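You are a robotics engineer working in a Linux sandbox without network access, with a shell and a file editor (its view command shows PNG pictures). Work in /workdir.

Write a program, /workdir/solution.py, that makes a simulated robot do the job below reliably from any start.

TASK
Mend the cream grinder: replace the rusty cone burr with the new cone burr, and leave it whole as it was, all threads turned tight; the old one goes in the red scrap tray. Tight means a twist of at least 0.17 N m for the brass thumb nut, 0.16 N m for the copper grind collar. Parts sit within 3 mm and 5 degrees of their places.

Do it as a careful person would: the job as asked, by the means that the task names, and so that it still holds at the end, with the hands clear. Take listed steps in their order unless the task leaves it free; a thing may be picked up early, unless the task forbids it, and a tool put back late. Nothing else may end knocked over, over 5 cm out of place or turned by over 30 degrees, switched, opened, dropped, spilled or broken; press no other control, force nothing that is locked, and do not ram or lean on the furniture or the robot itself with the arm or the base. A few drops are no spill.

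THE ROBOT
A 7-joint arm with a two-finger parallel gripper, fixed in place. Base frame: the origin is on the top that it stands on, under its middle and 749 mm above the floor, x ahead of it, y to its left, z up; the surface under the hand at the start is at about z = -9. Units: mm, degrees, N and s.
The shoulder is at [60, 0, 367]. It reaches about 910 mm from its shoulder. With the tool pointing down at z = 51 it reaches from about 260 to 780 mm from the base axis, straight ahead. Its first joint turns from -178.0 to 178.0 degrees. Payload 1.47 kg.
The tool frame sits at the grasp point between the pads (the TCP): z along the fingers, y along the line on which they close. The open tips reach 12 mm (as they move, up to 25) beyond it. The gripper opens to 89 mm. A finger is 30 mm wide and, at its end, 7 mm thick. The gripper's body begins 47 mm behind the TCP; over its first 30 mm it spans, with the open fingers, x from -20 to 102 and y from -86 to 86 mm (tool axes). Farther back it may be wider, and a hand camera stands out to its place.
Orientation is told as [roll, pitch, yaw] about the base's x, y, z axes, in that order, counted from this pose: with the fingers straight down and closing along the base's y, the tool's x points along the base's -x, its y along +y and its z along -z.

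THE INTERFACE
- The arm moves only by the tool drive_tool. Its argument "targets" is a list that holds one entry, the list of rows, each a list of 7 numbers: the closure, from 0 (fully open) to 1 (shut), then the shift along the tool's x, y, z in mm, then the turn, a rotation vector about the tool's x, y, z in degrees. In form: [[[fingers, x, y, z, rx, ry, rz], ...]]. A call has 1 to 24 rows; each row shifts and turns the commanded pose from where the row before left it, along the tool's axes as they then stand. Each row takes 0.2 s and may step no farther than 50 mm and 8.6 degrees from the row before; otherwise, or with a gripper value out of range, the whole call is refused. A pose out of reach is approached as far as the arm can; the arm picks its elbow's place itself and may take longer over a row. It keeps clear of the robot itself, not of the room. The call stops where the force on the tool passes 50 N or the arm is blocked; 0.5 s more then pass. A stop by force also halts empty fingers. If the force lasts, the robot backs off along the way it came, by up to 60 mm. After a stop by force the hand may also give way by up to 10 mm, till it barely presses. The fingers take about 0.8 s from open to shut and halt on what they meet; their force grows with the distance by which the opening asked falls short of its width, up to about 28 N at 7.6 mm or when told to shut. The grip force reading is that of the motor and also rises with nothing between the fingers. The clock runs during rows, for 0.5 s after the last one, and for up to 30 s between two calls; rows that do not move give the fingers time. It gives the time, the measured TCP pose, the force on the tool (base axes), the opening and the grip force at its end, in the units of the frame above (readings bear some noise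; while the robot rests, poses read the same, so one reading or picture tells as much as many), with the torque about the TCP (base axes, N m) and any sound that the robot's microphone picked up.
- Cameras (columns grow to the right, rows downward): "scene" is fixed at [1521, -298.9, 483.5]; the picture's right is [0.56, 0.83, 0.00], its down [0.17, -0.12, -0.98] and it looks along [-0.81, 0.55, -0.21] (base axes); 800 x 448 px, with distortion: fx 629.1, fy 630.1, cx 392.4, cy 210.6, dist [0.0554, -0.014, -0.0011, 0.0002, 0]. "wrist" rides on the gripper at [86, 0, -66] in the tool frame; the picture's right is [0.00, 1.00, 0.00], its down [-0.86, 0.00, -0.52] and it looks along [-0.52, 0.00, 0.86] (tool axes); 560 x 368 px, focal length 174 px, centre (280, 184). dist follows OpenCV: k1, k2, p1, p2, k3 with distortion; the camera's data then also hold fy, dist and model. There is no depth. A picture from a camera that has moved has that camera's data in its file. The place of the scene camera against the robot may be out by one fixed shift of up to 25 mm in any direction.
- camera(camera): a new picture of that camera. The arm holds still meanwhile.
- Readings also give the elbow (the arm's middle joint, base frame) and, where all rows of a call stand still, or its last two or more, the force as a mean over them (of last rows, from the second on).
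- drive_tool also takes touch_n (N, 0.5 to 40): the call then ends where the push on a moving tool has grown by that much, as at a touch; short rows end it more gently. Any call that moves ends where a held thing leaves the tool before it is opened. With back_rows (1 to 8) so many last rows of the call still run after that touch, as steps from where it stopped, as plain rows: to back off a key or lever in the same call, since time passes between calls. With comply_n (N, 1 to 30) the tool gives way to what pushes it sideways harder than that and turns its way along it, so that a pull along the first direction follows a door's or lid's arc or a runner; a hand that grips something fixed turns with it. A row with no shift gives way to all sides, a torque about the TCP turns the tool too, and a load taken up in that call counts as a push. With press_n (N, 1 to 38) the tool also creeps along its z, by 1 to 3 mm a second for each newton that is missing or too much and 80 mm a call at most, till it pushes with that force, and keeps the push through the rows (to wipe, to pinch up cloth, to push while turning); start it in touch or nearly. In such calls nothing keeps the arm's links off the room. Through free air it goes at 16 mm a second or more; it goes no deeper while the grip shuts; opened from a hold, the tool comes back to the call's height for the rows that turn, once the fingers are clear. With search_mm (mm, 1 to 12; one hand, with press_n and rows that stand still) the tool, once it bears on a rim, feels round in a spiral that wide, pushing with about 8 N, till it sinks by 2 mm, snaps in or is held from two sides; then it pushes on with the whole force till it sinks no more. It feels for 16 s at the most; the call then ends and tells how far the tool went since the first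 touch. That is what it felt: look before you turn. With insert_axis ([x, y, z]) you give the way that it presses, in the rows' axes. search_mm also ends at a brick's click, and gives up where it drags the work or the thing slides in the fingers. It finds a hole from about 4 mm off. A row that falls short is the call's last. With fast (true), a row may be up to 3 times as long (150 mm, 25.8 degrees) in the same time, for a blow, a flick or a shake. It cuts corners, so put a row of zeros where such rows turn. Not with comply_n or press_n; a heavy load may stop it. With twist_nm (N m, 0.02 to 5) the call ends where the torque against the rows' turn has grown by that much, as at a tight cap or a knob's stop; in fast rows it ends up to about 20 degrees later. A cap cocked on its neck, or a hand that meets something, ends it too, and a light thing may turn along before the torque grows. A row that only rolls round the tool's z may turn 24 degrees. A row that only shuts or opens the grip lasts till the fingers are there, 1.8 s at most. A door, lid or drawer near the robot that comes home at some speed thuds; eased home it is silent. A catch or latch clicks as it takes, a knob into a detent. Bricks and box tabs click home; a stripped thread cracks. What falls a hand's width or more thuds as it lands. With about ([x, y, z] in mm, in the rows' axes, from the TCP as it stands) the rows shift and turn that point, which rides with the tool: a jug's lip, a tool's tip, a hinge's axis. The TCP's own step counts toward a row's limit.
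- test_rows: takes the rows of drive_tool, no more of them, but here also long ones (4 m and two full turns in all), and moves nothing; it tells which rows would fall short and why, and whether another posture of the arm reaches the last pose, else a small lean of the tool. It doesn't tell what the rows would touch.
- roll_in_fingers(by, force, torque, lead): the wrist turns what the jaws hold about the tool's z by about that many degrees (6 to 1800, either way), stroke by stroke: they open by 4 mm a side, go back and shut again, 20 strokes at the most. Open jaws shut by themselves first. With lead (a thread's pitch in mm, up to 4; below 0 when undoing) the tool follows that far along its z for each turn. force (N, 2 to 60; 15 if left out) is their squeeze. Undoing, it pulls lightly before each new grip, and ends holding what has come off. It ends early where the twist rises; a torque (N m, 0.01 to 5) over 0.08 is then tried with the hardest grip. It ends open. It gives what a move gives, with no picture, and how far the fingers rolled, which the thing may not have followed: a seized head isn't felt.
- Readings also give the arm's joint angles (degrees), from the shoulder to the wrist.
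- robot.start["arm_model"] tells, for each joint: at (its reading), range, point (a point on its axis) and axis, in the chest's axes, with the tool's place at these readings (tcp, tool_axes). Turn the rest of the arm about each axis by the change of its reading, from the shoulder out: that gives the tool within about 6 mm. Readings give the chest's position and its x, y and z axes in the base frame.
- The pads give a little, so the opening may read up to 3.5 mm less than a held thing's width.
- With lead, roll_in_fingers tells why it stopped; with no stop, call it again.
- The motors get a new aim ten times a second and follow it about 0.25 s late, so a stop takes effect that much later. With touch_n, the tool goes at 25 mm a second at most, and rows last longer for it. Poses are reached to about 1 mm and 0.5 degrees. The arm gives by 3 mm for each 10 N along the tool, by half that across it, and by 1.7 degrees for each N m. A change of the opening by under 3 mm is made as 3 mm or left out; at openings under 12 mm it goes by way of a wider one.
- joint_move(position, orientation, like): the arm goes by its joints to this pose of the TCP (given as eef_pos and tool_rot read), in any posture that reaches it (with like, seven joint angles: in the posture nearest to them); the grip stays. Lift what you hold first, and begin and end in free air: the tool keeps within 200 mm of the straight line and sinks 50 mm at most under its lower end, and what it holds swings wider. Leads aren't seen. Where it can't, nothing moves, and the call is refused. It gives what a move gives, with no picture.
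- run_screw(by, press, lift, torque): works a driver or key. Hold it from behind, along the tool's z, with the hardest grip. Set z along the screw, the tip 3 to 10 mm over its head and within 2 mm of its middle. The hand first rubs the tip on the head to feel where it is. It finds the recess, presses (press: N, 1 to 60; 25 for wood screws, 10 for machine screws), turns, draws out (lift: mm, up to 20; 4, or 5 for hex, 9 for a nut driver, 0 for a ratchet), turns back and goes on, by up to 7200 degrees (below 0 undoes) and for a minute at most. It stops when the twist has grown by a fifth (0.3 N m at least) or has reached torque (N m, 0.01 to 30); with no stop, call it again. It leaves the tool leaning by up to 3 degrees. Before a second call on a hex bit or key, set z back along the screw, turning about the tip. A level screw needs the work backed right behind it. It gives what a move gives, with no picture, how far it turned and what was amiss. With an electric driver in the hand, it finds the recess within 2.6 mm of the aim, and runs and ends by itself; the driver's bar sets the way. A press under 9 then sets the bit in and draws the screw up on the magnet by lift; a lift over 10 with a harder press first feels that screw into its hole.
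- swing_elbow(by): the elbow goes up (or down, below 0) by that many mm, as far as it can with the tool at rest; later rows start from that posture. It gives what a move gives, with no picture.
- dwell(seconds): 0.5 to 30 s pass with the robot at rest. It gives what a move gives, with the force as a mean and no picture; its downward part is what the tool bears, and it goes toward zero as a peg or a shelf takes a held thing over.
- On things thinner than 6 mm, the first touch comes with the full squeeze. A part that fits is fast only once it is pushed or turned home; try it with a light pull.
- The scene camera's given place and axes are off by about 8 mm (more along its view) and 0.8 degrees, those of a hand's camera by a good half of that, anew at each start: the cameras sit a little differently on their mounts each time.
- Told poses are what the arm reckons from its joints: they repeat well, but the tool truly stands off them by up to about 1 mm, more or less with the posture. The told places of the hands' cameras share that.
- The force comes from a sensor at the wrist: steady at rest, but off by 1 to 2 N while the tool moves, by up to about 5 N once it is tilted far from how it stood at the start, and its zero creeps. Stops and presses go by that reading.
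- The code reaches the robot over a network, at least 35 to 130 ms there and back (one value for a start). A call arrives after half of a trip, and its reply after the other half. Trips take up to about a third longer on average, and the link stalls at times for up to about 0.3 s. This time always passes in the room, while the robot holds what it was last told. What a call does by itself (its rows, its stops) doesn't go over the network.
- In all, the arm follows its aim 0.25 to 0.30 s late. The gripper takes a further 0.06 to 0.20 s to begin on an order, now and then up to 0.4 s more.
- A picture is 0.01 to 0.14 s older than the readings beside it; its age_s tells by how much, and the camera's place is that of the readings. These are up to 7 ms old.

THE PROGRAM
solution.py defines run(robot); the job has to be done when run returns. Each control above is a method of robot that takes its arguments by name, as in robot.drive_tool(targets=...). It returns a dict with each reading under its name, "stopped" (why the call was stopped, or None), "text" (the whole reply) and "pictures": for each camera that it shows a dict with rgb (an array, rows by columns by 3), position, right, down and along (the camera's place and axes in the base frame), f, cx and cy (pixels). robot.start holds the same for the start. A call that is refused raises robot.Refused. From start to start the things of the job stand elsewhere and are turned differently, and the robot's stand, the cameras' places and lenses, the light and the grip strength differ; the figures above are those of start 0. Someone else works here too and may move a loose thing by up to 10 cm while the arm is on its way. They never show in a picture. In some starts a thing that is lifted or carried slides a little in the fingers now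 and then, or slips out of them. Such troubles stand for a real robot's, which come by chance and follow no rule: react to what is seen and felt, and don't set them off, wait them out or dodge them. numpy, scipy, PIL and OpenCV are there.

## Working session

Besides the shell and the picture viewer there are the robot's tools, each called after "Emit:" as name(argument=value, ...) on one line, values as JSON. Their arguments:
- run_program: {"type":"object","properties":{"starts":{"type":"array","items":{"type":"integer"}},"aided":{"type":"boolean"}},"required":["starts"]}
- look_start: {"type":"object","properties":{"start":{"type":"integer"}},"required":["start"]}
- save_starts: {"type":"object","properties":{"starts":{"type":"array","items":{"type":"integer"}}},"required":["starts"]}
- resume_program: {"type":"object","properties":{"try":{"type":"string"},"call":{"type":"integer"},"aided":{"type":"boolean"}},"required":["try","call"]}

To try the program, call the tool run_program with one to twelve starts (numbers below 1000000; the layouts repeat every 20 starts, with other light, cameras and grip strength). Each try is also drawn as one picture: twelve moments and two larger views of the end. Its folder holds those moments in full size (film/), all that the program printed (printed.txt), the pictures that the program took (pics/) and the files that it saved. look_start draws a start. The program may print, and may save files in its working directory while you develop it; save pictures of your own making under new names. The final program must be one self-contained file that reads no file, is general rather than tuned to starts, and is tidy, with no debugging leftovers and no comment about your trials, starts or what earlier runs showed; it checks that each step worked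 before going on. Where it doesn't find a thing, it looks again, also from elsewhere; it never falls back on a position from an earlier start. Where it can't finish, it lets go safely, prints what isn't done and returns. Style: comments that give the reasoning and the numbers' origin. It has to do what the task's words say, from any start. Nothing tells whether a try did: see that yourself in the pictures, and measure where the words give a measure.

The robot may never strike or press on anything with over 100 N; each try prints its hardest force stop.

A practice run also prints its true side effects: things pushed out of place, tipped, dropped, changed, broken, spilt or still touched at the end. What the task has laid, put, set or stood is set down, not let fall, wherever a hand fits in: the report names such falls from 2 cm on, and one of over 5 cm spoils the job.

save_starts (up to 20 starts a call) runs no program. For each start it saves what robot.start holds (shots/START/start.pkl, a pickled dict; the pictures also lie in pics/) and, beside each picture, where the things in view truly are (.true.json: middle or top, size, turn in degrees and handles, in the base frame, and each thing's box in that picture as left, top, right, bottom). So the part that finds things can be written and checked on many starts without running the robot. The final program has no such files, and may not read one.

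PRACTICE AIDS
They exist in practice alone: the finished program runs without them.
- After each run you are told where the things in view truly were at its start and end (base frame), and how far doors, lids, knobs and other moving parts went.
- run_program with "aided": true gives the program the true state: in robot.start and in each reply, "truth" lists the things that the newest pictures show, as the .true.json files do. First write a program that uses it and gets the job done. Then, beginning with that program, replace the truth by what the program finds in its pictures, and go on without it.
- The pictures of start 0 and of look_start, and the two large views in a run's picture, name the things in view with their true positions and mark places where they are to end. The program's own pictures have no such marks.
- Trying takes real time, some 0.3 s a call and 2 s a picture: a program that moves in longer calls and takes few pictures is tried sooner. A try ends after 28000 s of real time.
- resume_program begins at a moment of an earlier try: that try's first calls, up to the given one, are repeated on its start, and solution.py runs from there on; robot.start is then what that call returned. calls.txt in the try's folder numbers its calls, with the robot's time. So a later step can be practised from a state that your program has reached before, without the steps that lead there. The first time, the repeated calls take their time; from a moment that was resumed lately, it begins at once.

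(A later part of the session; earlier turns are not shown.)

View /workdir/v/s.png

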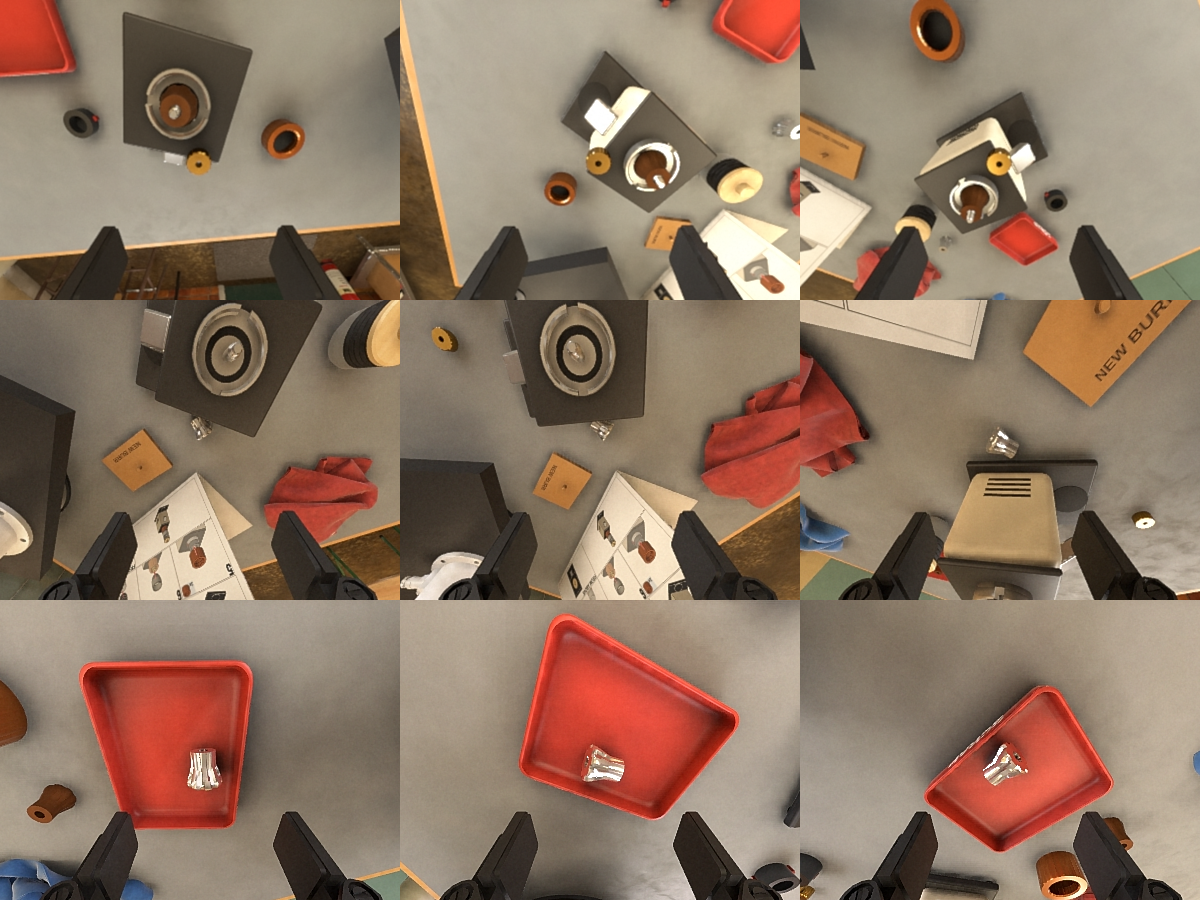

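```bash
cd /workdir/dev; wc -l src/*; cat src/00_head.py src/30_things.py
```

```text
    84 src/00_head.py
   370 src/10_arm.py
   321 src/20_vision.py
   420 src/30_things.py
   295 src/40_look.py
   287 src/50_handle.py
   370 src/60_job.py
  2147 total
"""Replace the cone burr of the cream grinder.

The grinder is a stack of round parts on one upright axis. They come off from
the top, are stood on bare table, and go back in the leaflet's order. Every
part is measured with the hand camera before it is gripped and again in the
fingers, so a part that has been moved or has slipped is dealt with as it is.

Units are mm, degrees, N and N m. Sizes of parts and of the hand were measured
in pictures and by touch; all places and heights are found anew at run time.
"""
import copy
import re
from contextlib import suppress
from dataclasses import dataclass
from functools import cache, cached_property
from itertools import islice

import cv2
import numpy as np
from scipy import ndimage
from scipy.optimize import least_squares
from scipy.spatial.transform import Rotation

EX, EY, UP = np.eye(3)


class Trouble(Exception):
    """A step did not work out; the message says which."""


class OutOfReach(Trouble):
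    """There is no clear way for the arm to do something."""


def unit(v):
    v = np.asarray(v, float)
    return v / np.maximum(np.linalg.norm(v, axis=-1, keepdims=True), 1e-9)


def rot(vector):
    """Matrix of a rotation vector given in degrees."""
    return cv2.Rodrigues(np.radians(np.asarray(vector, float)))[0]


def rotvec(matrix):
    return Rotation.from_matrix(matrix).as_rotvec(degrees=True)


def wrap(angle, period=360.0):
    return (angle + period / 2) % period - period / 2


def compass(angle):
    """Level unit vector(s) at this angle from the base's x axis."""
    a = np.radians(angle)
    return np.stack([np.cos(a), np.sin(a), np.zeros_like(a)], -1)


def bearing(v):
    return float(np.degrees(np.arctan2(v[1], v[0])))


def angle_between(a, b):
    return float(np.degrees(np.arccos(np.clip(unit(a) @ unit(b), -1, 1))))


def swing(a, b):
    """Rotation vector of the shortest turn from direction a to direction b."""
    return unit(np.cross(a, b)) * angle_between(a, b)


def at_height(p, z):
    return np.array([p[0], p[1], z], float)


def level_distance(a, b):
    return np.linalg.norm(np.asarray(a)[..., :2] - np.asarray(b)[..., :2], axis=-1)


def lattice(*axes):
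    """All combinations of the given coordinates, one to a row."""
    return np.stack(np.meshgrid(*axes, indexing="ij"), -1).reshape(-1, len(axes)).astype(float)


# ---------------------------------------------------------------- the parts and the table

@dataclass
class Colour:
    """Ranges of hue, saturation and brightness, taken against the grey of the table.

    Dividing by the table's colour removes the camera's cast and the light's strength.
    """
    hue: tuple = (-180, 180)
    saturation: tuple = (0, 1)
    brightness: tuple = (0, 99)

    def fits(self, rgb, grey):
        hsv = cv2.cvtColor((rgb / grey).astype(np.float32).reshape(-1, 1, 3), cv2.COLOR_RGB2HSV)
        hsv[..., 0] = wrap(hsv[..., 0])
        low, high = np.transpose([self.hue, self.saturation, self.brightness])
        return ((hsv >= low) & (hsv <= high)).all(-1).reshape(rgb.shape[:-1]).astype(np.float32)


TABLE_GREY = Colour(saturation=(0, 0.16), brightness=(0.55, 1.4))  # from shadow to sheen


@dataclass(eq=False)
class Part:
    name: str
    shape: Shape
    colour: Colour
    seat: float   # height of its foot over the table when it is in the grinder
    width: float  # where the fingers take it
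    tips: float   # height of the fingertips over its foot when they do
    steady: float = 30.0      # a tilt from which it safely drops back onto its foot
    lying: tuple = (90, 180)  # tilts at which it comes to rest if it falls over
    perches: tuple = ()       # heights at which it may ride on parts that have come down with it
    squash: float = 0.0       # how far it is squeezed, if it is too soft for the full grip
    pitch: float = 0.0        # of its thread, if it has one,
    thread: float = 0.0       # the length of that thread,
    tight: float = 0.0        # and the twist that the task asks for
    pieces: tuple = ()        # the loose parts that it is piled up from, if any
    slant: float = 0.0        # how far from the vertical the fingers come at it

    @property
    def gape(self):
        """The opening with which the fingers pass over it."""
        return min(self.width + 24, FULL_OPENING)

    def grip(self, pose, heading):
        """The tool's pose, as (p, axes), when the fingers hold the part standing upright at `pose`."""
        axes = hand(heading) @ rot(EY * self.slant)
        # Of slanted pads only the upper corners pass the axis; the rest stays off the parts above and below.
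        tips = pose.foot + self.tips * UP - 4 * at_height(axes[:, 2], 0)
        return tips - tip_reach(self.width - 2) * axes[:, 2], axes

    @cached_property
    def holds(self):
        """Ways for it to sit between the pads, as (cost, slant, pose in the tool's frame, width)."""
        shape, found = self.shape, []
        widest = shape.corners[shape.corners[:, 0] > shape.radius - 0.1, 1].mean()
        usual = (self.tips + shape.height) / 2 + 1
        for extra, height, width in ((0, usual, self.width), (40, widest, 2 * shape.radius)):
            tip = tip_reach(width)
            pad = lattice(np.linspace(-15, 15, 11), [width / 2 + 1.5], tip - np.arange(0, 40, 3))
            for slant in range(-180, 180, 5):
                axis = rot(EY * slant) @ -UP
                for off_middle, depth in ((0, 12), (0, 6), (5, 6), (-5, 6), (9.5, 5.5), (-9.5, 5.5)):
                    pose = Pose([off_middle, 0, tip - depth] - height * axis, axis)
                    if not shape.contains((pad - pose.foot) @ pose.frame()).any():  # nothing wider is in the way
                        found.append((extra + abs(off_middle) - depth, slant, pose, width))
        return found


BURR_FORM = ([[(4.2, 0), (15, 0), (15, 3), (10, 19), (10, 30), (4.2, 30)]],
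             [(15, 0), (10.2, 30), (4.3, 30), (4.2, 0)])
LID = Part("bellows lid",
           Shape([[(0, 0), (21, 0), (21, 6.6), (29, 6.6), (29, 13), (27.1, 16), (9, 16), (9, 27), (7.5, 29), (0, 29)]],
                 [(21, 0), (29, 6.6), (29, 13), (27.1, 16), (9, 27)]),
           Colour((20, 115), (0.07, 0.55), (0.8, 9)), seat=240, width=18, tips=18, steady=55,
           lying=(90, 144), perches=(35, 72))
BELLOWS = Part("bellows",
               Shape([[(21.8, 0), (25.3, 0), (25.3, 8), (29, 8), (29, 42), (21.8, 42)]],
                     [(21.8, 0), (25.3, 0), (29, 8), (29, 42), (21.8, 42)]),
               Colour(brightness=(0, 0.5)), seat=205, width=58, tips=21, perches=(37,), squash=5)
HOPPER = Part("dosing hopper",
              Shape([[(14.5, 0), (18, 0), (18, 9), (23.5, 9), (29, 20), (29, 45), (25.6, 45), (25.6, 23), (14.5, 10)]],
                    [(14.5, 0), (18, 0), (23.5, 9), (29, 45), (25.6, 45), (25.6, 23), (14.5, 10)]),
              Colour(saturation=(0, 0.4), brightness=(0.42, 99)), seat=168, width=58, tips=22, steady=20,
              lying=(52, 71, 90, 180))
COLLAR = Part("copper grind collar",
              Shape([[(26, 0), (29.3, 0), (29.3, 33), (28.7, 34), (20.4, 34), (19, 32), (19, 23), (26, 23)]],
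                    [(26, 0), (29.3, 0), (28.7, 34), (20.4, 34), (19.1, 31.7)]),
              Colour((5, 42), (0.42, 1)), seat=143, width=59, tips=12, steady=40, pitch=2, thread=6, tight=0.16)
RING = Part("ring burr",
            Shape([[(17, 0), (21.5, 0), (21.5, 22), (13.5, 22), (13.5, 14)]],
                  [(17, 0), (21.5, 0), (21.5, 22), (13.5, 22)]),
            Colour(saturation=(0, 0.6), brightness=(0, 0.68)), seat=144, width=43, tips=11.5, steady=40)
NUT = Part("brass thumb nut",
           Shape([[(3.3, 0), (11.7, 0), (11.7, 12.4), (3.3, 12.9)]],
                 [(3.3, 0), (11.7, 0.3), (11.6, 12.4), (3.3, 12.9)]),
           Colour((30, 75), (0.25, 1)), seat=172, width=23.5, tips=2, steady=40, lying=(90,),
           pitch=1, thread=6.2, tight=0.17)
RUSTY = Part("rusty cone burr", Shape(*BURR_FORM), Colour((5, 42), (0.42, 1), (0, 1.1)),
             seat=142, width=20, tips=19, lying=(100, 180))
NEW = Part("new cone burr", Shape(*BURR_FORM, fluted=True), Colour(brightness=(0.45, 99)),
           seat=142, width=20, tips=19, lying=(100, 180))
# The soft bellows is best left alone, so it rides on the hopper together with its lid. The pile is
# too tall to be reached over; at a slant of 50 degrees the lid stays 5 mm clear of the hand's body.
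PILE = Part("hopper with its bellows and lid",
            stacked([(piece.shape, piece.seat - HOPPER.seat) for piece in (HOPPER, BELLOWS, LID)]), Colour(),
            seat=168, width=58, tips=18, lying=(), pieces=(HOPPER, BELLOWS, LID), slant=50)
COVERING = (NUT, RING, COLLAR, PILE)  # what goes on after the cone burr, in order
RANK = {RUSTY: 0, NEW: 0, NUT: 1, RING: 2, COLLAR: 3, PILE: 4, HOPPER: 4, BELLOWS: 5, LID: 6}

# What stays on the grinder's top plate: the threaded neck, and the shaft on its hub.
NECK = Shape([[(16.8, 0), (26, 0), (26, 9.4), (25.6, 10), (23, 10), (23, 2), (16.8, 2)],
              [(0, 0), (4, 0), (4, 29), (3, 30), (3, 40), (0, 40)]],
             [(12.1, 0), (16.8, 2), (23, 10), (25.6, 10), (3, 39.6)])
PLATE_TOP, NECK_TOP = 142.0, 152.0  # of the grinder's body and of its neck, over the table
TAB_TOP, TAB_OUT = 7.0, 4.5  # how far the ring burr's tabs reach over its foot, and out from its side
TRAY_SIZE, TRAY_RIM, TRAY_FLOOR = (140, 110), 25.0, 4.0
CARD_SIZE, CARD_TOP = (100, 80), 12.0
BASE_SIZE, BASE_AHEAD = (116, 162), 19.0  # the grinder's base, whose middle is ahead of the axis
RED = Colour((-15, 15), (0.55, 1), (0.5, 9))


def rectangle(size, height, middle=(0, 0)):
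    """A level panel: its middle and its two half sides."""
    return np.array([(*middle, height), (size[0] / 2, 0, 0), (0, size[1] / 2, 0)], float)


# The leaflet is a sheet, 420 mm wide and 265 mm high, that leans back from its lower edge.
LEAFLET_PANEL = np.array([(0, 76, 136), (210, 0, 0), (0, 76, 129)], float)

# Colour, panel, first step of the search, and the least score that counts as found.
PANELS = {"tray": (RED, rectangle(TRAY_SIZE, TRAY_RIM), 12, 0.55),
          "card": (Colour((24, 48), (0.35, 0.72), (0.8, 9)), rectangle(CARD_SIZE, CARD_TOP), 12, 0.55),
          "leaflet": (Colour(saturation=(0, 0.33), brightness=(1.25, 9)), LEAFLET_PANEL, 24, 0.4)}


def table_colour(views):
    """The table's grey: the commonest light colour under a high camera, whatever cast the camera has."""
    below = lattice(np.arange(-360, 361, 12), np.arange(-360, 361, 12), [0])
    spots = [at_height(view.eye, 0) + below for view in views]
    rgb = np.vstack([view.colours(points[view.sees(points)]) for view, points in zip(views, spots)]) + 1
    casts = np.rint(100 * np.log(rgb[:, ::2] / rgb[:, 1:2])).astype(int).clip(-99, 99) + 99  # red and blue over green
    counts = np.zeros((199, 199))
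    np.add.at(counts, tuple(casts.T), rgb.min(1) ** 2)  # the floor is darker than the table
    common = ndimage.gaussian_filter(counts, 4)[tuple(casts.T)]
    return np.median(rgb[(common > 0.5 * common.max()) & (rgb.max(1) > 75)], 0)


def colour_share(part, pose, views, grey):
    """How much of what should be the part shows its colour."""
    rims = part.shape.surface(pose)
    points = rims + 0.25 * (pose.at(part.shape.height / 2) - rims)
    rgb = np.vstack([view.colours(points)[view.sees(points)] for view in views])
    return float(part.colour.fits(rgb, grey).mean()) if len(rgb) else 0.0


def is_whole(part, pose, views, grey):
    """A pile has much the same outline without its lid, so the lid has to show by its colour."""
    return not part.pieces or colour_share(LID, Pose(pose.at(LID.seat - part.seat), pose.axis), views, grey) > 0.3


def promising(part, views, spots, near):
    """Those spots at which every view that shows them has enough edges for the part to be there."""
    middles = spots + part.shape.height / 2 * UP
    seen = np.array([view.sees(middles) for view in views])
    busy = np.array([sample(view.busyness(part.shape.radius, near), view.project(middles)) for view in views])
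    return spots[seen.any(0) & ((busy > 0.05) | ~seen).all(0)]


def search_part(part, views, grey, spots, tilts=(0,), around=()):
    """Poses in which the part may rest on one of `spots`, best first, as (score, pose)."""
    shape, guesses = part.shape, []
    radii, rises = shape.corners[:, 0], shape.corners[:, 1] - shape.height / 2
    tiles = np.unique(np.floor(spots / [50, 50, 25]), axis=0, return_inverse=True)[1].ravel()
    for tile in np.unique(tiles):  # within a tile the outline is much the same
        members = spots[tiles == tile]
        centre = members.mean(0)
        for tilt in np.radians(tilts):
            lift = (radii * np.sin(tilt) - rises * np.cos(tilt)).max()
            for yaw in np.linspace(0, 360, int(20 * np.sin(tilt)) + 1, endpoint=False):
                axis = np.sin(tilt) * compass(yaw) + np.cos(tilt) * UP
                pose = Pose(centre + lift * UP - shape.height / 2 * axis, axis)
                scores = shape.agreement(pose, views, members - centre, 1.0, around)
                pose = Pose(pose.foot + members[scores.argmax()] - centre, axis)
                guesses.append((scores.max() * min(1, 0.3 + colour_share(part, pose, views, grey)), pose))
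    chosen, found = [], []
    for _, pose in sorted(guesses, key=lambda guess: -guess[0]):
        if len(chosen) < 12 and sum(level_distance(pose.foot, other.foot) < 30 for other in chosen) < 4:
            chosen.append(pose)
    for pose in chosen:
        pose = shape.refine(pose, views, np.diag([3, 3, 1.5]), 5 * pose.frame().T[:2], around, (3, 2, 1.5))
        score = shape.agreement(pose, views, around=around)[0] * min(1, 0.4 + colour_share(part, pose, views, grey))
        # The grinder has circles of its own that fit the outline, but a part that is there would cover some.
        found.append((score - 0.8 * sum(shape.shows_through(pose, views, *other) for other in around), pose))
    return sorted(found, key=lambda result: -result[0])


def place_panel(views, maps, panel, spots, margin, half_turn=False):
    """Where a rectangle is that `maps` mark inside its border but not outside: (score, origin, yaw)."""
    ticks = np.linspace(-0.85, 0.85, 6)
    border = np.vstack([lattice(ticks, [-1, 1]), lattice([-1, 1], ticks)])
    fields = [np.dstack([marks * view.open, view.open]) for view, marks in zip(views, maps)]

    def marked(origins, yaw, outset):
        points = panel[0] + border @ (panel[1:] + outset * unit(panel[1:]))
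        points = origins[:, None] + points @ rot(UP * yaw).T
        total = sum(sample(field, view.project(points)) for view, field in zip(views, fields)).sum(1)
        return total[:, 0] / np.maximum(total[:, 1], 0.7 * len(border))

    yaws, turn = np.arange(0, 180 if half_turn else 360, 10.0), 10.0
    for _ in range(4):
        scores = np.array([marked(spots, yaw, -margin) - marked(spots, yaw, margin) for yaw in yaws])
        rows, columns = np.nonzero(scores > scores.max() - 0.01)
        middle = len(rows) // 2
        score, origin, yaw = scores.max(), spots[columns[middle]], yaws[rows[middle]]
        steps = np.linspace(-1, 1, 7)
        if len(spots) > 1:
            spots = origin + margin * lattice(steps, steps, [0])
        yaws, turn, margin = yaw + turn * steps, turn / 2, max(margin / 2, 4)
    return score, origin, yaw


class Bench:
    """What is where: the table, the things on it, the grinder and its parts."""

    CELL = 6.0

    def __init__(self, views, axis):
        self.z = axis[2]  # of the table's top
        self.grey = table_colour(views)
        self.axis = axis  # where the grinder's axis meets the table
        self.yaw = self.grinder_yaw(views)
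        self.fitted = dict.fromkeys((RUSTY, *COVERING), 0.0)  # part: how far it stands over its seat
        self.loose = {}   # part: pose, for those that lie about
        self.lost = {}    # part: where it last was, for those that have to be looked for
        self.spent = []   # places at which setting a part down has failed
        self.panels = {}  # name: (origin, yaw), for tray, card and leaflet
        ticks = np.arange(-700, 701, self.CELL)
        self.cells = (axis + lattice(ticks, ticks, [0])).reshape(len(ticks), len(ticks), 3)
        self.views = []
        self.take_in(views)

    def grinder_yaw(self, views):
        not_table = [1 - TABLE_GREY.fits(view.rgb, self.grey) for view in views]
        return place_panel(views, not_table, rectangle(BASE_SIZE, 8, (0, -BASE_AHEAD)), self.axis[None], 10)[2]

    def refine_yaw(self, view):
        """The straight edges of the top plate give the grinder's turn to half a degree."""
        yaws = self.yaw + np.arange(-25, 25, 0.25)
        outward = compass(yaws[:, None] + np.arange(0, 360, 90))[:, None, :, None]
        along = np.cross(UP, outward)
        edges = outward * np.arange(41, 52, 0.3)[:, None, None, None] + along * np.linspace(-40, 40, 27)[:, None]
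        scores = view.follows(self.axis + PLATE_TOP * UP + edges, along).mean(-1).max(1).mean(1)
        if scores.max() > 0.5:
            self.yaw = yaws[scores.argmax()]

    def find_panel(self, name, views):
        """Note where the tray, the card or the leaflet is. False if these views do not show it."""
        colour, panel, margin, least = PANELS[name]
        maps = [ndimage.grey_closing(colour.fits(view.rgb, self.grey), 7) for view in views]  # fills in print
        stride = int(margin / self.CELL)
        spots = self.cells[::stride, ::stride].reshape(-1, 3)
        spots = spots[sum(sample(marks, view.project(spots)) for view, marks in zip(views, maps)) > 0.5]
        if len(spots) < 2:
            return False
        score, origin, yaw = place_panel(views, maps, panel, spots, margin, name != "leaflet")
        if score > least:
            self.panels[name] = origin, yaw
        return score > least

    def take_in(self, views):
        """Map the bare table, and look for the panels that are still missing."""
        self.views += views
        bare = sum(view.sees(self.cells) * TABLE_GREY.fits(view.colours(self.cells), self.grey)
                   for view in self.views)
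        patches = ndimage.label(ndimage.binary_opening(bare > 0))[0]
        self.bare = patches == np.bincount(patches[patches > 0]).argmax()
        outline = cv2.convexHull(np.argwhere(self.bare)[:, ::-1].astype(np.int32))
        self.table_top = cv2.fillConvexPoly(np.zeros(self.bare.shape, np.uint8), outline, 1) > 0
        for name in PANELS:
            if name not in self.panels:
                self.find_panel(name, self.views)

    def leaflet_points(self):
        origin, yaw = self.panels["leaflet"]
        points = LEAFLET_PANEL[0] + lattice(*[np.linspace(-1, 1, 15)] * 2) @ LEAFLET_PANEL[1:]
        return origin + points @ rot(UP * yaw).T

    def lookup(self, grid, x, y):
        first = self.cells[0, 0]
        return sample(grid.astype(np.float32), np.stack([y - first[1], x - first[0]], -1) / self.CELL)

    def seat(self, part):
        return Pose.upright(self.axis + part.seat * UP)

    def may_be_fitted(self, part):
        """Whether all that belongs under a part is on the grinder, or is lost along with it."""
        return sum(RANK[other] < RANK[part] for other in (*self.fitted, *self.lost)) == RANK[part] >= len(self.fitted)

    def lose(self, part, near):
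        self.forget(part)
        self.lost[part] = near

    def forget(self, part):
        for record in (self.fitted, self.loose, self.lost):
            record.pop(part, None)

    def note(self, part, pose):
        """Record where a part has been seen, which may be back on the grinder."""
        self.forget(part)
        rise = part.shape.surface(pose)[:, 2].max() - self.seat(part).at(part.shape.height)[2]
        if level_distance(pose.foot, self.axis) < 3 and pose.tilt < 5 and -3 < rise < part.thread + 3:
            self.fitted[part] = float(np.clip(rise, 0, part.thread))
            for other in [other for other in self.lost if other in PILE.pieces and RANK[other] < RANK[part]]:
                self.note(other, self.seat(other))  # nothing else could be holding it up
        else:
            self.loose[part] = pose

    def stack(self):
        """The neck and the parts that are now on it, as one shape standing on the top plate."""
        pieces = [(part.shape, part.seat + rise - PLATE_TOP) for part, rise in self.fitted.items()]
        return stacked([(NECK, 0), *pieces]), Pose.upright(self.axis + PLATE_TOP * UP)

    def stack_top(self):
        return self.z + PLATE_TOP + self.stack()[0].height

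    def body_points(self):
        return self.axis + lattice([-45, 45], [-45, 45], [25, PLATE_TOP]) @ rot(UP * self.yaw).T

    def base_corners(self, height):
        signs = np.array([(1, 1, 1), (1, 1, -1), (1, -1, -1), (1, -1, 1)])
        return self.axis + signs @ rectangle(BASE_SIZE, height, (0, -BASE_AHEAD)) @ rot(UP * self.yaw).T

    def known_heights(self, without=None):
        """A height map of the things whose shape and place are known."""
        heights, z = HeightMap(self.z), self.z
        heights.add_box((0, 40), 0, (280, 340), 105)  # the robot's own plate,
        heights.add_post(SHOULDER, 70, 430)           # its column
        heights.add_post((-100, 170), 45, 2000)       # and its mast
        heights.add_box(self.axis - BASE_AHEAD * compass(self.yaw + 90), self.yaw, BASE_SIZE, z + 14)
        heights.add_box(self.axis - 30 * compass(self.yaw + 90), self.yaw, (36, 90), z + 125)  # the spout
        heights.add_box(self.axis, self.yaw, (98, 98), z + PLATE_TOP)
        heights.add_post(self.axis, NECK.radius, z + NECK_TOP)
        heights.add_post(self.axis, 3, z + PLATE_TOP + NECK.height)
        for part, rise in self.fitted.items():
            if part is not without:
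                radius = part.shape.radius if part is LID else part.width / 2
                heights.add_post(self.axis, radius, z + part.seat + rise + part.shape.height)
        if "tray" in self.panels:
            u, v = heights.local(*self.panels["tray"])
            outside = np.maximum(abs(u) - TRAY_SIZE[0] / 2, abs(v) - TRAY_SIZE[1] / 2)
            heights.add(outside < 3, z + np.where(outside > -10, TRAY_RIM, TRAY_FLOOR))
        if "card" in self.panels:
            heights.add_box(*self.panels["card"], CARD_SIZE, z + CARD_TOP)
            heights.add_post(self.panels["card"][0], 5, z + 2 * CARD_TOP)  # its peg
        if "leaflet" in self.panels:
            u, v = heights.local(*self.panels["leaflet"])
            heights.add((abs(u) < 212) & (abs(v - 97) < 99), z + np.minimum(267, 10 + 1.7 * v))
        for part, pose in self.loose.items():
            if part is not without:
                points, middle = part.shape.surface(pose), pose.at(part.shape.height / 2)
                heights.add_post(middle, level_distance(points, middle).max(), points[:, 2].max())
        return heights

    def clutter(self, heights):
        """The cells of a height map where something unknown, such as cloth, covers the table."""
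        known = ndimage.binary_dilation(heights.top > self.z + 1, iterations=4)
        covered = (self.lookup(self.table_top & ~self.bare, heights.x, heights.y) > 0.5) & ~known
        return cv2.morphologyEx(covered.astype(np.uint8), cv2.MORPH_OPEN, np.ones((15, 15), np.uint8)) > 0

    def heights(self, without=None):
        """A height map of all that the arm has to keep clear of, with safe guesses for the unknown."""
        heights = self.known_heights(without)
        clutter = ndimage.binary_dilation(self.clutter(heights), iterations=3)
        if without in self.loose:  # round a part that lies there, the fingers feel their way
            clutter &= np.hypot(*heights.local(self.loose[without].foot, 0)) > without.shape.radius + 55
        heights.add(clutter, self.z + 70)
        off_table = self.lookup(self.table_top, heights.x, heights.y) < 0.5
        beyond = cv2.distanceTransform(off_table.astype(np.uint8), cv2.DIST_L2, 5) * heights.CELL
        heights.add(beyond > 45, self.z + 200)   # a counter may stand beside the table,
        heights.add(beyond > 170, self.z + 900)  # and anything at all on that
        for part, near in self.lost.items():
            piled = RANK[part] >= RANK[PILE]
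            if piled:  # the pieces may still stand on one another there
                heights.add_post(near, PILE.shape.radius, min(near[2], self.z + PILE.shape.height))
            if piled or level_distance(near, self.axis) < 120:  # it may be perched on the grinder
                heights.add_post(self.axis, 55, max(self.stack_top(), self.z + part.seat) + part.shape.height + 20)
        return heights

    def supports(self, near, radius):
        """Spots about a point on which a part may rest, and those from which it may lean on a step."""
        heights = self.known_heights()
        steps = np.arange(-radius, radius + 0.1, 3.0)
        spots = at_height(near, 0) + lattice(steps, steps, [0])
        spots = spots[self.lookup(self.table_top, *spots.T[:2]) > 0.5]
        highest, lowest, step = (heights.lookup(grid, spots)[:, None] for grid in (
            heights.widened(4), ndimage.minimum_filter(heights.top, 7), heights.widened(28)))
        on_cloth = spots[heights.lookup(self.clutter(heights), spots)]
        leaning = (spots + lowest * UP)[(step - lowest > 4).ravel()]
        cushioned = [on_cloth + (self.z + depth) * UP for depth in (12, 24)]
        return np.vstack([spots + highest * UP, leaning, *cushioned]), leaning

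    def free_spots(self, room, elbow_room, near, without=None):
        """Bare places in easy reach, `room` from anything and `elbow_room` from what is tall, nearest first."""
        heights = self.heights(without)
        tops = heights.lookup(heights.top, self.cells) - self.z
        good = ndimage.distance_transform_edt(self.bare & (tops < 1)) * self.CELL > room
        good &= ndimage.distance_transform_edt(tops < 80) * self.CELL > elbow_room
        good &= abs(level_distance(self.cells, SHOULDER) - 470) < 150
        for spot in self.spent:
            good &= level_distance(self.cells, spot) > 60
        spots, spaced = self.cells[good], []
        while len(spots):
            past_mast = np.maximum((spots - SHOULDER) @ compass(MAST_SIDE + 90), 0) * (spots[:, 1] > 0)
            spaced.append(spots[(level_distance(spots, near) + 10 * past_mast).argmin()])
            spots = spots[level_distance(spots, spaced[-1]) > 50]
        return spaced
```

```bash
cd /workdir/dev; cat src/50_handle.py
```

```text
# ---------------------------------------------------------------- picking up and setting down

class Handler(Lookout):
    """Takes parts from above, sets them down, and stands up those that lie."""

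    def __init__(self, robot):
        super().__init__(robot)
        self.tabs = 0.0  # the direction of the ring burr's two tabs, against the heading of the hand that holds it
        self.way_back = (0, 0)  # the sides from which the slanted hand parked the pile, and took it off

    def lower(self, goal, careful, force=3.0):
        """Go straight down to `goal`, the last `careful` mm slowly. False if something is met first.

        Friction leaves the arm a little beside its aim, and by much the same amount all the
        way down, so the miss at the end of the first stretch is made good in the second.
        """
        arm = self.arm
        free = arm.aim[2] < goal[2] + careful + 1 or arm.move(goal + careful * UP, pace=5, touch_n=force + 1)
        free = free and arm.move(goal + at_height(arm.aim - arm.p, 0), pace=1.6, touch_n=force)
        if "out of reach" in arm.stopped or "blocked" in arm.stopped:  # neither is a touch at the fingers
            arm.move(arm.aim + 40 * UP, pace=10)
            raise OutOfReach("the arm does not get that far down")
        return free

    def shut_on(self, part, pose, width=None):
        """Grip a part that stands at `pose`, and make sure that it is what the fingers met."""
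        arm, width = self.arm, width or part.width
        in_hand = pose.seen_from(arm.p, arm.axes)
        arm.fingers(width - part.squash if part.squash else 0)
        if not -4 < arm.opening + part.squash - width < 4 + 2 * TAB_OUT * (part is RING):
            self.let_go(min(width + 25, FULL_OPENING))
            raise Trouble(f"the fingers missed the {part.name}")
        # The pads centre the part between them and line it up with their faces.
        axis = unit(in_hand.axis * (EY if abs(in_hand.axis[1]) > 0.7 else 1 - EY))
        self.held, self.in_hand = part, Pose(in_hand.foot * (1 - EY) - width / 2 * axis * EY, axis)
        self.grip_width = width - part.squash

    def let_go(self, opening, rise=45.0):
        self.held = None
        self.arm.fingers(opening)
        self.arm.move(self.arm.aim + rise * UP, pace=20, rest=1)
        self.arm.settle()

    def lift_clear(self):
        """Draw the held part straight up until it is clear of what stood under and in it."""
        arm, part = self.arm, self.held
        self.bench.forget(part)
        planner, pose = self.planner(), self.held_pose()
        depth = -planner.headroom(planner.roomy, np.vstack([part.shape.surface(pose), pose.foot]))
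        arm.move(arm.aim + (np.clip(depth, 0, 45) + 25) * UP, pace=10)
        self.check_hold()
        arm.settle()

    def sides(self, part):
        """Headings of the hand to try for a part, counted from straight outward."""
        if not part.slant:
            return sorted(range(-135, 136, 15), key=abs)
        # A slanted hand works across the arm, where the wrist is well bent; loaded, it cannot change sides.
        # It goes back the way it came if it can, which leaves the pile turned as it was.
        before = self.way_back[bool(self.held)]
        sides = sorted((80, -80, 100, -100, 60, -60, 120, -120), key=lambda side: abs(side - before) > 10)
        return [side for side in sides if not self.held or side * self.arm.wound < 0]

    def grips(self, part, pose, sides):
        """Those grips on an upright part, with the hand turned to these sides, for which there is room."""
        planner, hull = self.planner(without=part), hand_points(part.gape)
        if level_distance(pose.foot, self.bench.axis) < 3:  # the map is too coarse for fingers inside the grinder
            hull = hull[hull[:, 2] < -40]
        grips = [part.grip(pose, azimuth(pose.foot) + side) for side in sides]
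        return [(p, axes) for p, axes in grips if planner.allows(p + UP, axes, hull)]  # heights are 1 mm in doubt

    def hover(self, part, pose, top, sides):
        """Go above a part with the fingers ready for it. False if it cannot be taken from above."""
        hull, grips = hand_points(part.gape), self.grips(part, pose, sides)
        return self.travel([(at_height(p, top + gap - (hull @ axes[2]).min()), axes)
                            for gap in (12, 75) for p, axes in grips], part.gape, margin=4)

    def tab_bearing(self, view, pose):
        """The direction of the ring burr's red tabs, or None if neither shows."""
        angles = np.arange(0, 360, 0.5)
        outward = compass(angles) @ rot(swing(UP, pose.axis)).T
        points = pose.at(TAB_TOP) + np.array([23, 24, 25])[:, None, None] * outward
        red = (RED.fits(view.colours(points), self.bench.grey) * view.sees(points)).mean(0)
        red *= outward @ unit(at_height(view.eye - pose.foot, 0)) > -0.2  # the ring hides its far side
        # A tab spans about 14 degrees; anything red that is wider is in the background.
        merit = 2 * ndimage.uniform_filter1d(red, 28, mode="wrap") - 2 * ndimage.uniform_filter1d(red, 56, mode="wrap")
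        if merit.max() < 0.3:
            return None
        offsets = wrap(angles - angles[merit.argmax()])
        return angles[merit.argmax()] + np.average(offsets, weights=red * (abs(offsets) < 14))

    def take_loose(self, part):
        """Take an upright part from above and on its axis. False if it is not there."""
        bench, tabs = self.bench, None
        for _ in range(6):
            pose = bench.loose[part]
            sides = self.sides(part) if tabs is None else wrap(tabs - azimuth(pose.foot), 180) + np.array([0, 30, -30])
            if not self.hover(part, pose, pose.foot[2] + part.shape.height, sides):
                self.shift(part)
                return False
            view = self.look()
            seen, score = self.fit_upright(part.shape, pose, [view], 14)
            if score < PART_SCORE:
                break
            bench.loose[part] = seen = Pose.upright(at_height(seen.foot, pose.foot[2]))
            if part is RING:  # its tabs have to stay clear of the pads and in the camera's view
                tabs = self.tab_bearing(view, seen)
                if tabs is None or abs(wrap(tabs - self.arm.heading, 180)) > 35:
                    tabs = self.arm.heading + 90 if tabs is None else tabs
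                    continue
                self.tabs = tabs - self.arm.heading  # once it is lifted, the red tray may show behind them
            if level_distance(seen.foot, pose.foot) < 5:
                self.grip(part, seen)
                return True
        bench.lose(part, pose.foot)
        return False

    def grip(self, part, pose):
        """From right above an upright part, go down and grip it."""
        if not self.lower(part.grip(pose, self.arm.heading)[0], 5, force=5):
            self.let_go(min(part.width + 30, FULL_OPENING))
            raise Trouble(f"the fingers met something on the way to the {part.name}")
        self.shut_on(part, pose)

    def placings(self, part, in_hand, spot, tilt=0.0, leeway=20.0):
        """Tool poses that set a held part on a spot at about this tilt, best first, as (p, axes)."""
        surface, found = part.shape.surface(in_hand), []
        for nod in range(-60, 61, 5):
            miss = abs(angle_between(hand(0) @ rot(EY * nod) @ in_hand.axis, UP) - tilt)
            for rank, side in enumerate(self.sides(part) if miss <= leeway + 1 else ()):
                axes = hand(azimuth(spot) + side) @ rot(EY * nod)
                p = at_height(spot - axes @ in_hand.at(part.shape.height / 2), spot[2] - (surface @ axes[2]).min())
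                # A part that lies across the arm is the easiest to stand up: the hand leans furthest sideways.
                along_arm = abs(axes @ in_hand.axis @ compass(azimuth(spot)))
                found.append((abs(nod) + 1.3 * miss + 0.4 * rank + 20 * along_arm, p, axes))
        return [placing[1:] for placing in sorted(found, key=lambda placing: placing[0])]

    def set_down(self, p, axes):
        """Lower the held part until it stands, about where the TCP is at `p`, and let go."""
        arm, part = self.arm, self.held
        if not self.travel([(p + rise * UP, axes) for rise in (28, 45)], margin=0, onward=[(p - 4 * UP, axes)]):
            raise OutOfReach(f"there is no clear way to set the {part.name} down")
        in_the_air = self.lower(p - 20 * UP, 25)
        self.check_hold()
        if in_the_air:
            raise Trouble(f"there is nothing to bear the {part.name}")
        pose = self.in_hand.carried_by(at_height(arm.p, p[2]), arm.axes)
        self.bench.loose[part] = pose if pose.tilt > 3 else Pose.upright(pose.foot)
        self.let_go(min(max(arm.opening, part.width) + 34, FULL_OPENING), max(part.shape.height, 35))

    def peer_under(self, poses):
        """Go near one of these tool poses, to where the camera sees past the held part to what is under it."""
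        vantages = []
        for p, axes in poses:
            # From a slanted hand the camera looks straight down on the load, which hides much more.
            offsets = ([(50, 130, 0), (50, -130, 0), (65, 170, 60), (65, -170, 60)] if self.held.slant
                       else [(self.held.shape.radius + 25, 0, 0), (25, 0, 0)])
            ahead = unit(at_height(axes[:, 0], 0))
            easier = min(axes[:, 1], -axes[:, 1], key=lambda side: abs(level_distance(p + 130 * side, SHOULDER) - 450))
            vantages += [(p - back * ahead + aside * easier + rise * UP, axes) for back, aside, rise in offsets]
        return self.look() if self.travel(vantages) else None

    def holds_askew(self):
        """Whether the part in the fingers was picked up off its side."""
        return abs(angle_between(self.in_hand.axis, -UP) - self.held.slant) > 3

    def park(self):
        """Stand the held part on bare table near the grinder."""
        part, bench, planner = self.held, self.bench, self.planner()
        for spot in bench.free_spots(part.shape.radius + 42, 115, bench.axis):
            placings = self.placings(part, self.in_hand, spot, 0, 180 if self.holds_askew() else 2)
            placing = next((each for each in placings if planner.allows(*each, hand_points(part.gape))), None)
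            view = placing and self.peer_under([(placing[0] + 40 * UP, placing[1])])
            if not view:
                continue
            view.mask(part.shape.surface(self.held_pose()))
            patch = spot + (part.shape.radius + 10) * lattice(*[np.linspace(-1, 1, 13)] * 2, [0])
            # Something may have been put there since the table was mapped.
            if TABLE_GREY.fits(view.colours(patch[view.sees(patch)]), bench.grey).mean() > 0.8:
                bench.spent.append(spot)
                self.set_down(*placing)
                del bench.spent[-1]
                return
        raise OutOfReach(f"there is no room to put the {part.name}")

    def grasps(self, part, pose):
        """Ways to pinch a part however it lies, best first, as (p, axes, width)."""
        level, found = unit(np.cross(UP, pose.axis + 1e-3 * EX)), []
        for around in range(0, 360, 15):
            across = rot(pose.axis * around) @ level
            if abs(across[2]) > 0.4:
                continue
            along_axis = np.column_stack([np.cross(pose.axis, across), across, -pose.axis])
            for cost, slant, in_hand, width in part.holds:
                axes = along_axis @ rot(-EY * slant)
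                leaning = angle_between(axes[:, 2], -UP)
                if leaning < 61:
                    # What the hand cannot make good by leaning when it puts the part down is left as tilt.
                    cost += leaning + 60 * abs(across[2]) + 1.2 * max(abs(slant) - 50, 0)
                    found.append((cost, pose.foot - axes @ in_hand.foot, axes, width))
        if abs(pose.axis[2]) < 0.3 and RANK[part] < RANK[PILE]:
            # The metal parts have flat ends. Taking one by those lets the hand lean out when it lies across the arm.
            length = part.shape.height
            for heading, nod in lattice(bearing(level) + np.array([0, 180]), range(-50, 51, 5)):
                axes = hand(heading) @ rot(EY * nod)
                on_pads = [-8 * axes[2, 0], 0, tip_reach(length) - 4]  # toward their lower corners
                found.append((200 + abs(nod), pose.at(length / 2) - axes @ on_pads, axes, length))
        return [(p, axes, width) for _, p, axes, width in sorted(found, key=lambda grasp: grasp[0])
                if abs(wrap(bearing(axes[:, 0]) - azimuth(pose.foot))) < 150]

    def shifts(self, part, pose, planner, spots, laid=False):
        """Pairs of a grasp and a placing that stand the part on one of the spots, or lay it there."""
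        tilt, leeway = (min(part.lying[0], 100), 15) if laid else (0, part.steady)
        for p, axes, width in self.grasps(part, pose):
            in_hand = pose.seen_from(p, axes)
            if abs(angle_between(in_hand.axis, -UP) - tilt) > leeway + 60:
                continue
            hull = np.vstack([hand_points(width + 18), hand_points(width + 8)])
            if planner.allows(p - 1.5 * UP, axes, hull) and planner.reaches(p + 70 * UP, axes):
                placings = (placing for spot in spots for placing in self.placings(part, in_hand, spot, tilt, leeway)
                            if planner.allows(*placing, hull, 2.5))
                for placing in islice(placings, 0, 12 if laid else 1, 2):
                    # It is only worth laying a part down in a new way, from which it can be stood up.
                    then = in_hand.carried_by(*placing)
                    anew = level_distance(then.foot, pose.foot) > 60 or angle_between(then.axis, pose.axis) > 20
                    if not laid or anew and next(self.shifts(part, then, planner, spots), None):
                        yield p, axes, width, placing
                        break

    def plan_shift(self, wanted):
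        """Ways to move a part, and after those, ways to move the parts that lie against it."""
        bench = self.bench
        gaps = {part: np.linalg.norm(pose.foot - bench.loose[wanted].foot) for part, pose in bench.loose.items()}
        for part in sorted((part for part in gaps if gaps[part] < 100), key=gaps.get):
            pose, planner = bench.loose[part], self.planner(without=part)
            # Picking a part up off its side takes more room than taking it upright.
            for laid, room in () if part.pieces else ((False, 45), (True, 85), (True, 45)):
                spots = [spot for elbow_room in (190, 150, 115)
                         for spot in bench.free_spots(part.shape.radius + room, elbow_room, pose.foot, part)[:1]]
                for shift in islice(self.shifts(part, pose, planner, spots, laid), 10):
                    yield part, pose, *shift

    def shift(self, wanted):
        """Bring a part out onto open table, standing it up as far as one grip allows."""
        for part, pose, p, axes, width, placing in self.plan_shift(wanted):
            rises = 2 * part.shape.radius + np.array([5, 25, 70])
            if not self.travel([(p + rise * UP, axes) for rise in rises], width + 18, margin=0, onward=[(p, axes)]):
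                continue
            self.bench.lose(part, pose.foot)  # if the fingers miss it, it has to be looked for again
            if not self.lower(p, 6) and self.arm.p[2] > p[2] + 3:
                self.let_go(width + 25)
                raise Trouble(f"the fingers met something on the way to the {part.name}")
            self.shut_on(part, pose, width)
            self.lift_clear()
            self.set_down(*placing)
            self.examine(part, self.bench.loose[part].at(part.shape.height / 2))
            return
        raise OutOfReach(f"the {wanted.name} cannot be reached")

    def is_handy(self, part):
        """Whether a loose part stands upright and by itself where the hand can take it."""
        pose = self.bench.loose[part]
        return (pose.tilt < 7 and pose.foot[2] < self.bench.z + 30 and 250 < level_distance(pose.foot, SHOULDER) < 660
                and bool(self.grips(part, pose, self.sides(part))))

    def put_down_rest(self, part):
        """Put down whatever piece of a fallen pile has stayed in the fingers."""
        arm = self.arm
        arm.fingers(0)
        if arm.opening > 6 and self.lower(arm.aim - 8 * UP, 8):  # there is one, and nothing bears it
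            self.park()
            self.bench.lose(part, self.bench.loose[part].at(part.shape.height))
        else:
            self.let_go(FULL_OPENING)

    def make_handy(self, part):
        """Find a part if it is lost, and bring it to where and how it can be taken from above."""
        if self.held in self.bench.lost:
            self.put_down_rest(self.held)
        for _ in range(6):
            self.find(part)
            if part not in self.bench.loose or self.is_handy(part):
                return
            self.shift(part)
        raise Trouble(f"the {part.name} will not stand up")
```

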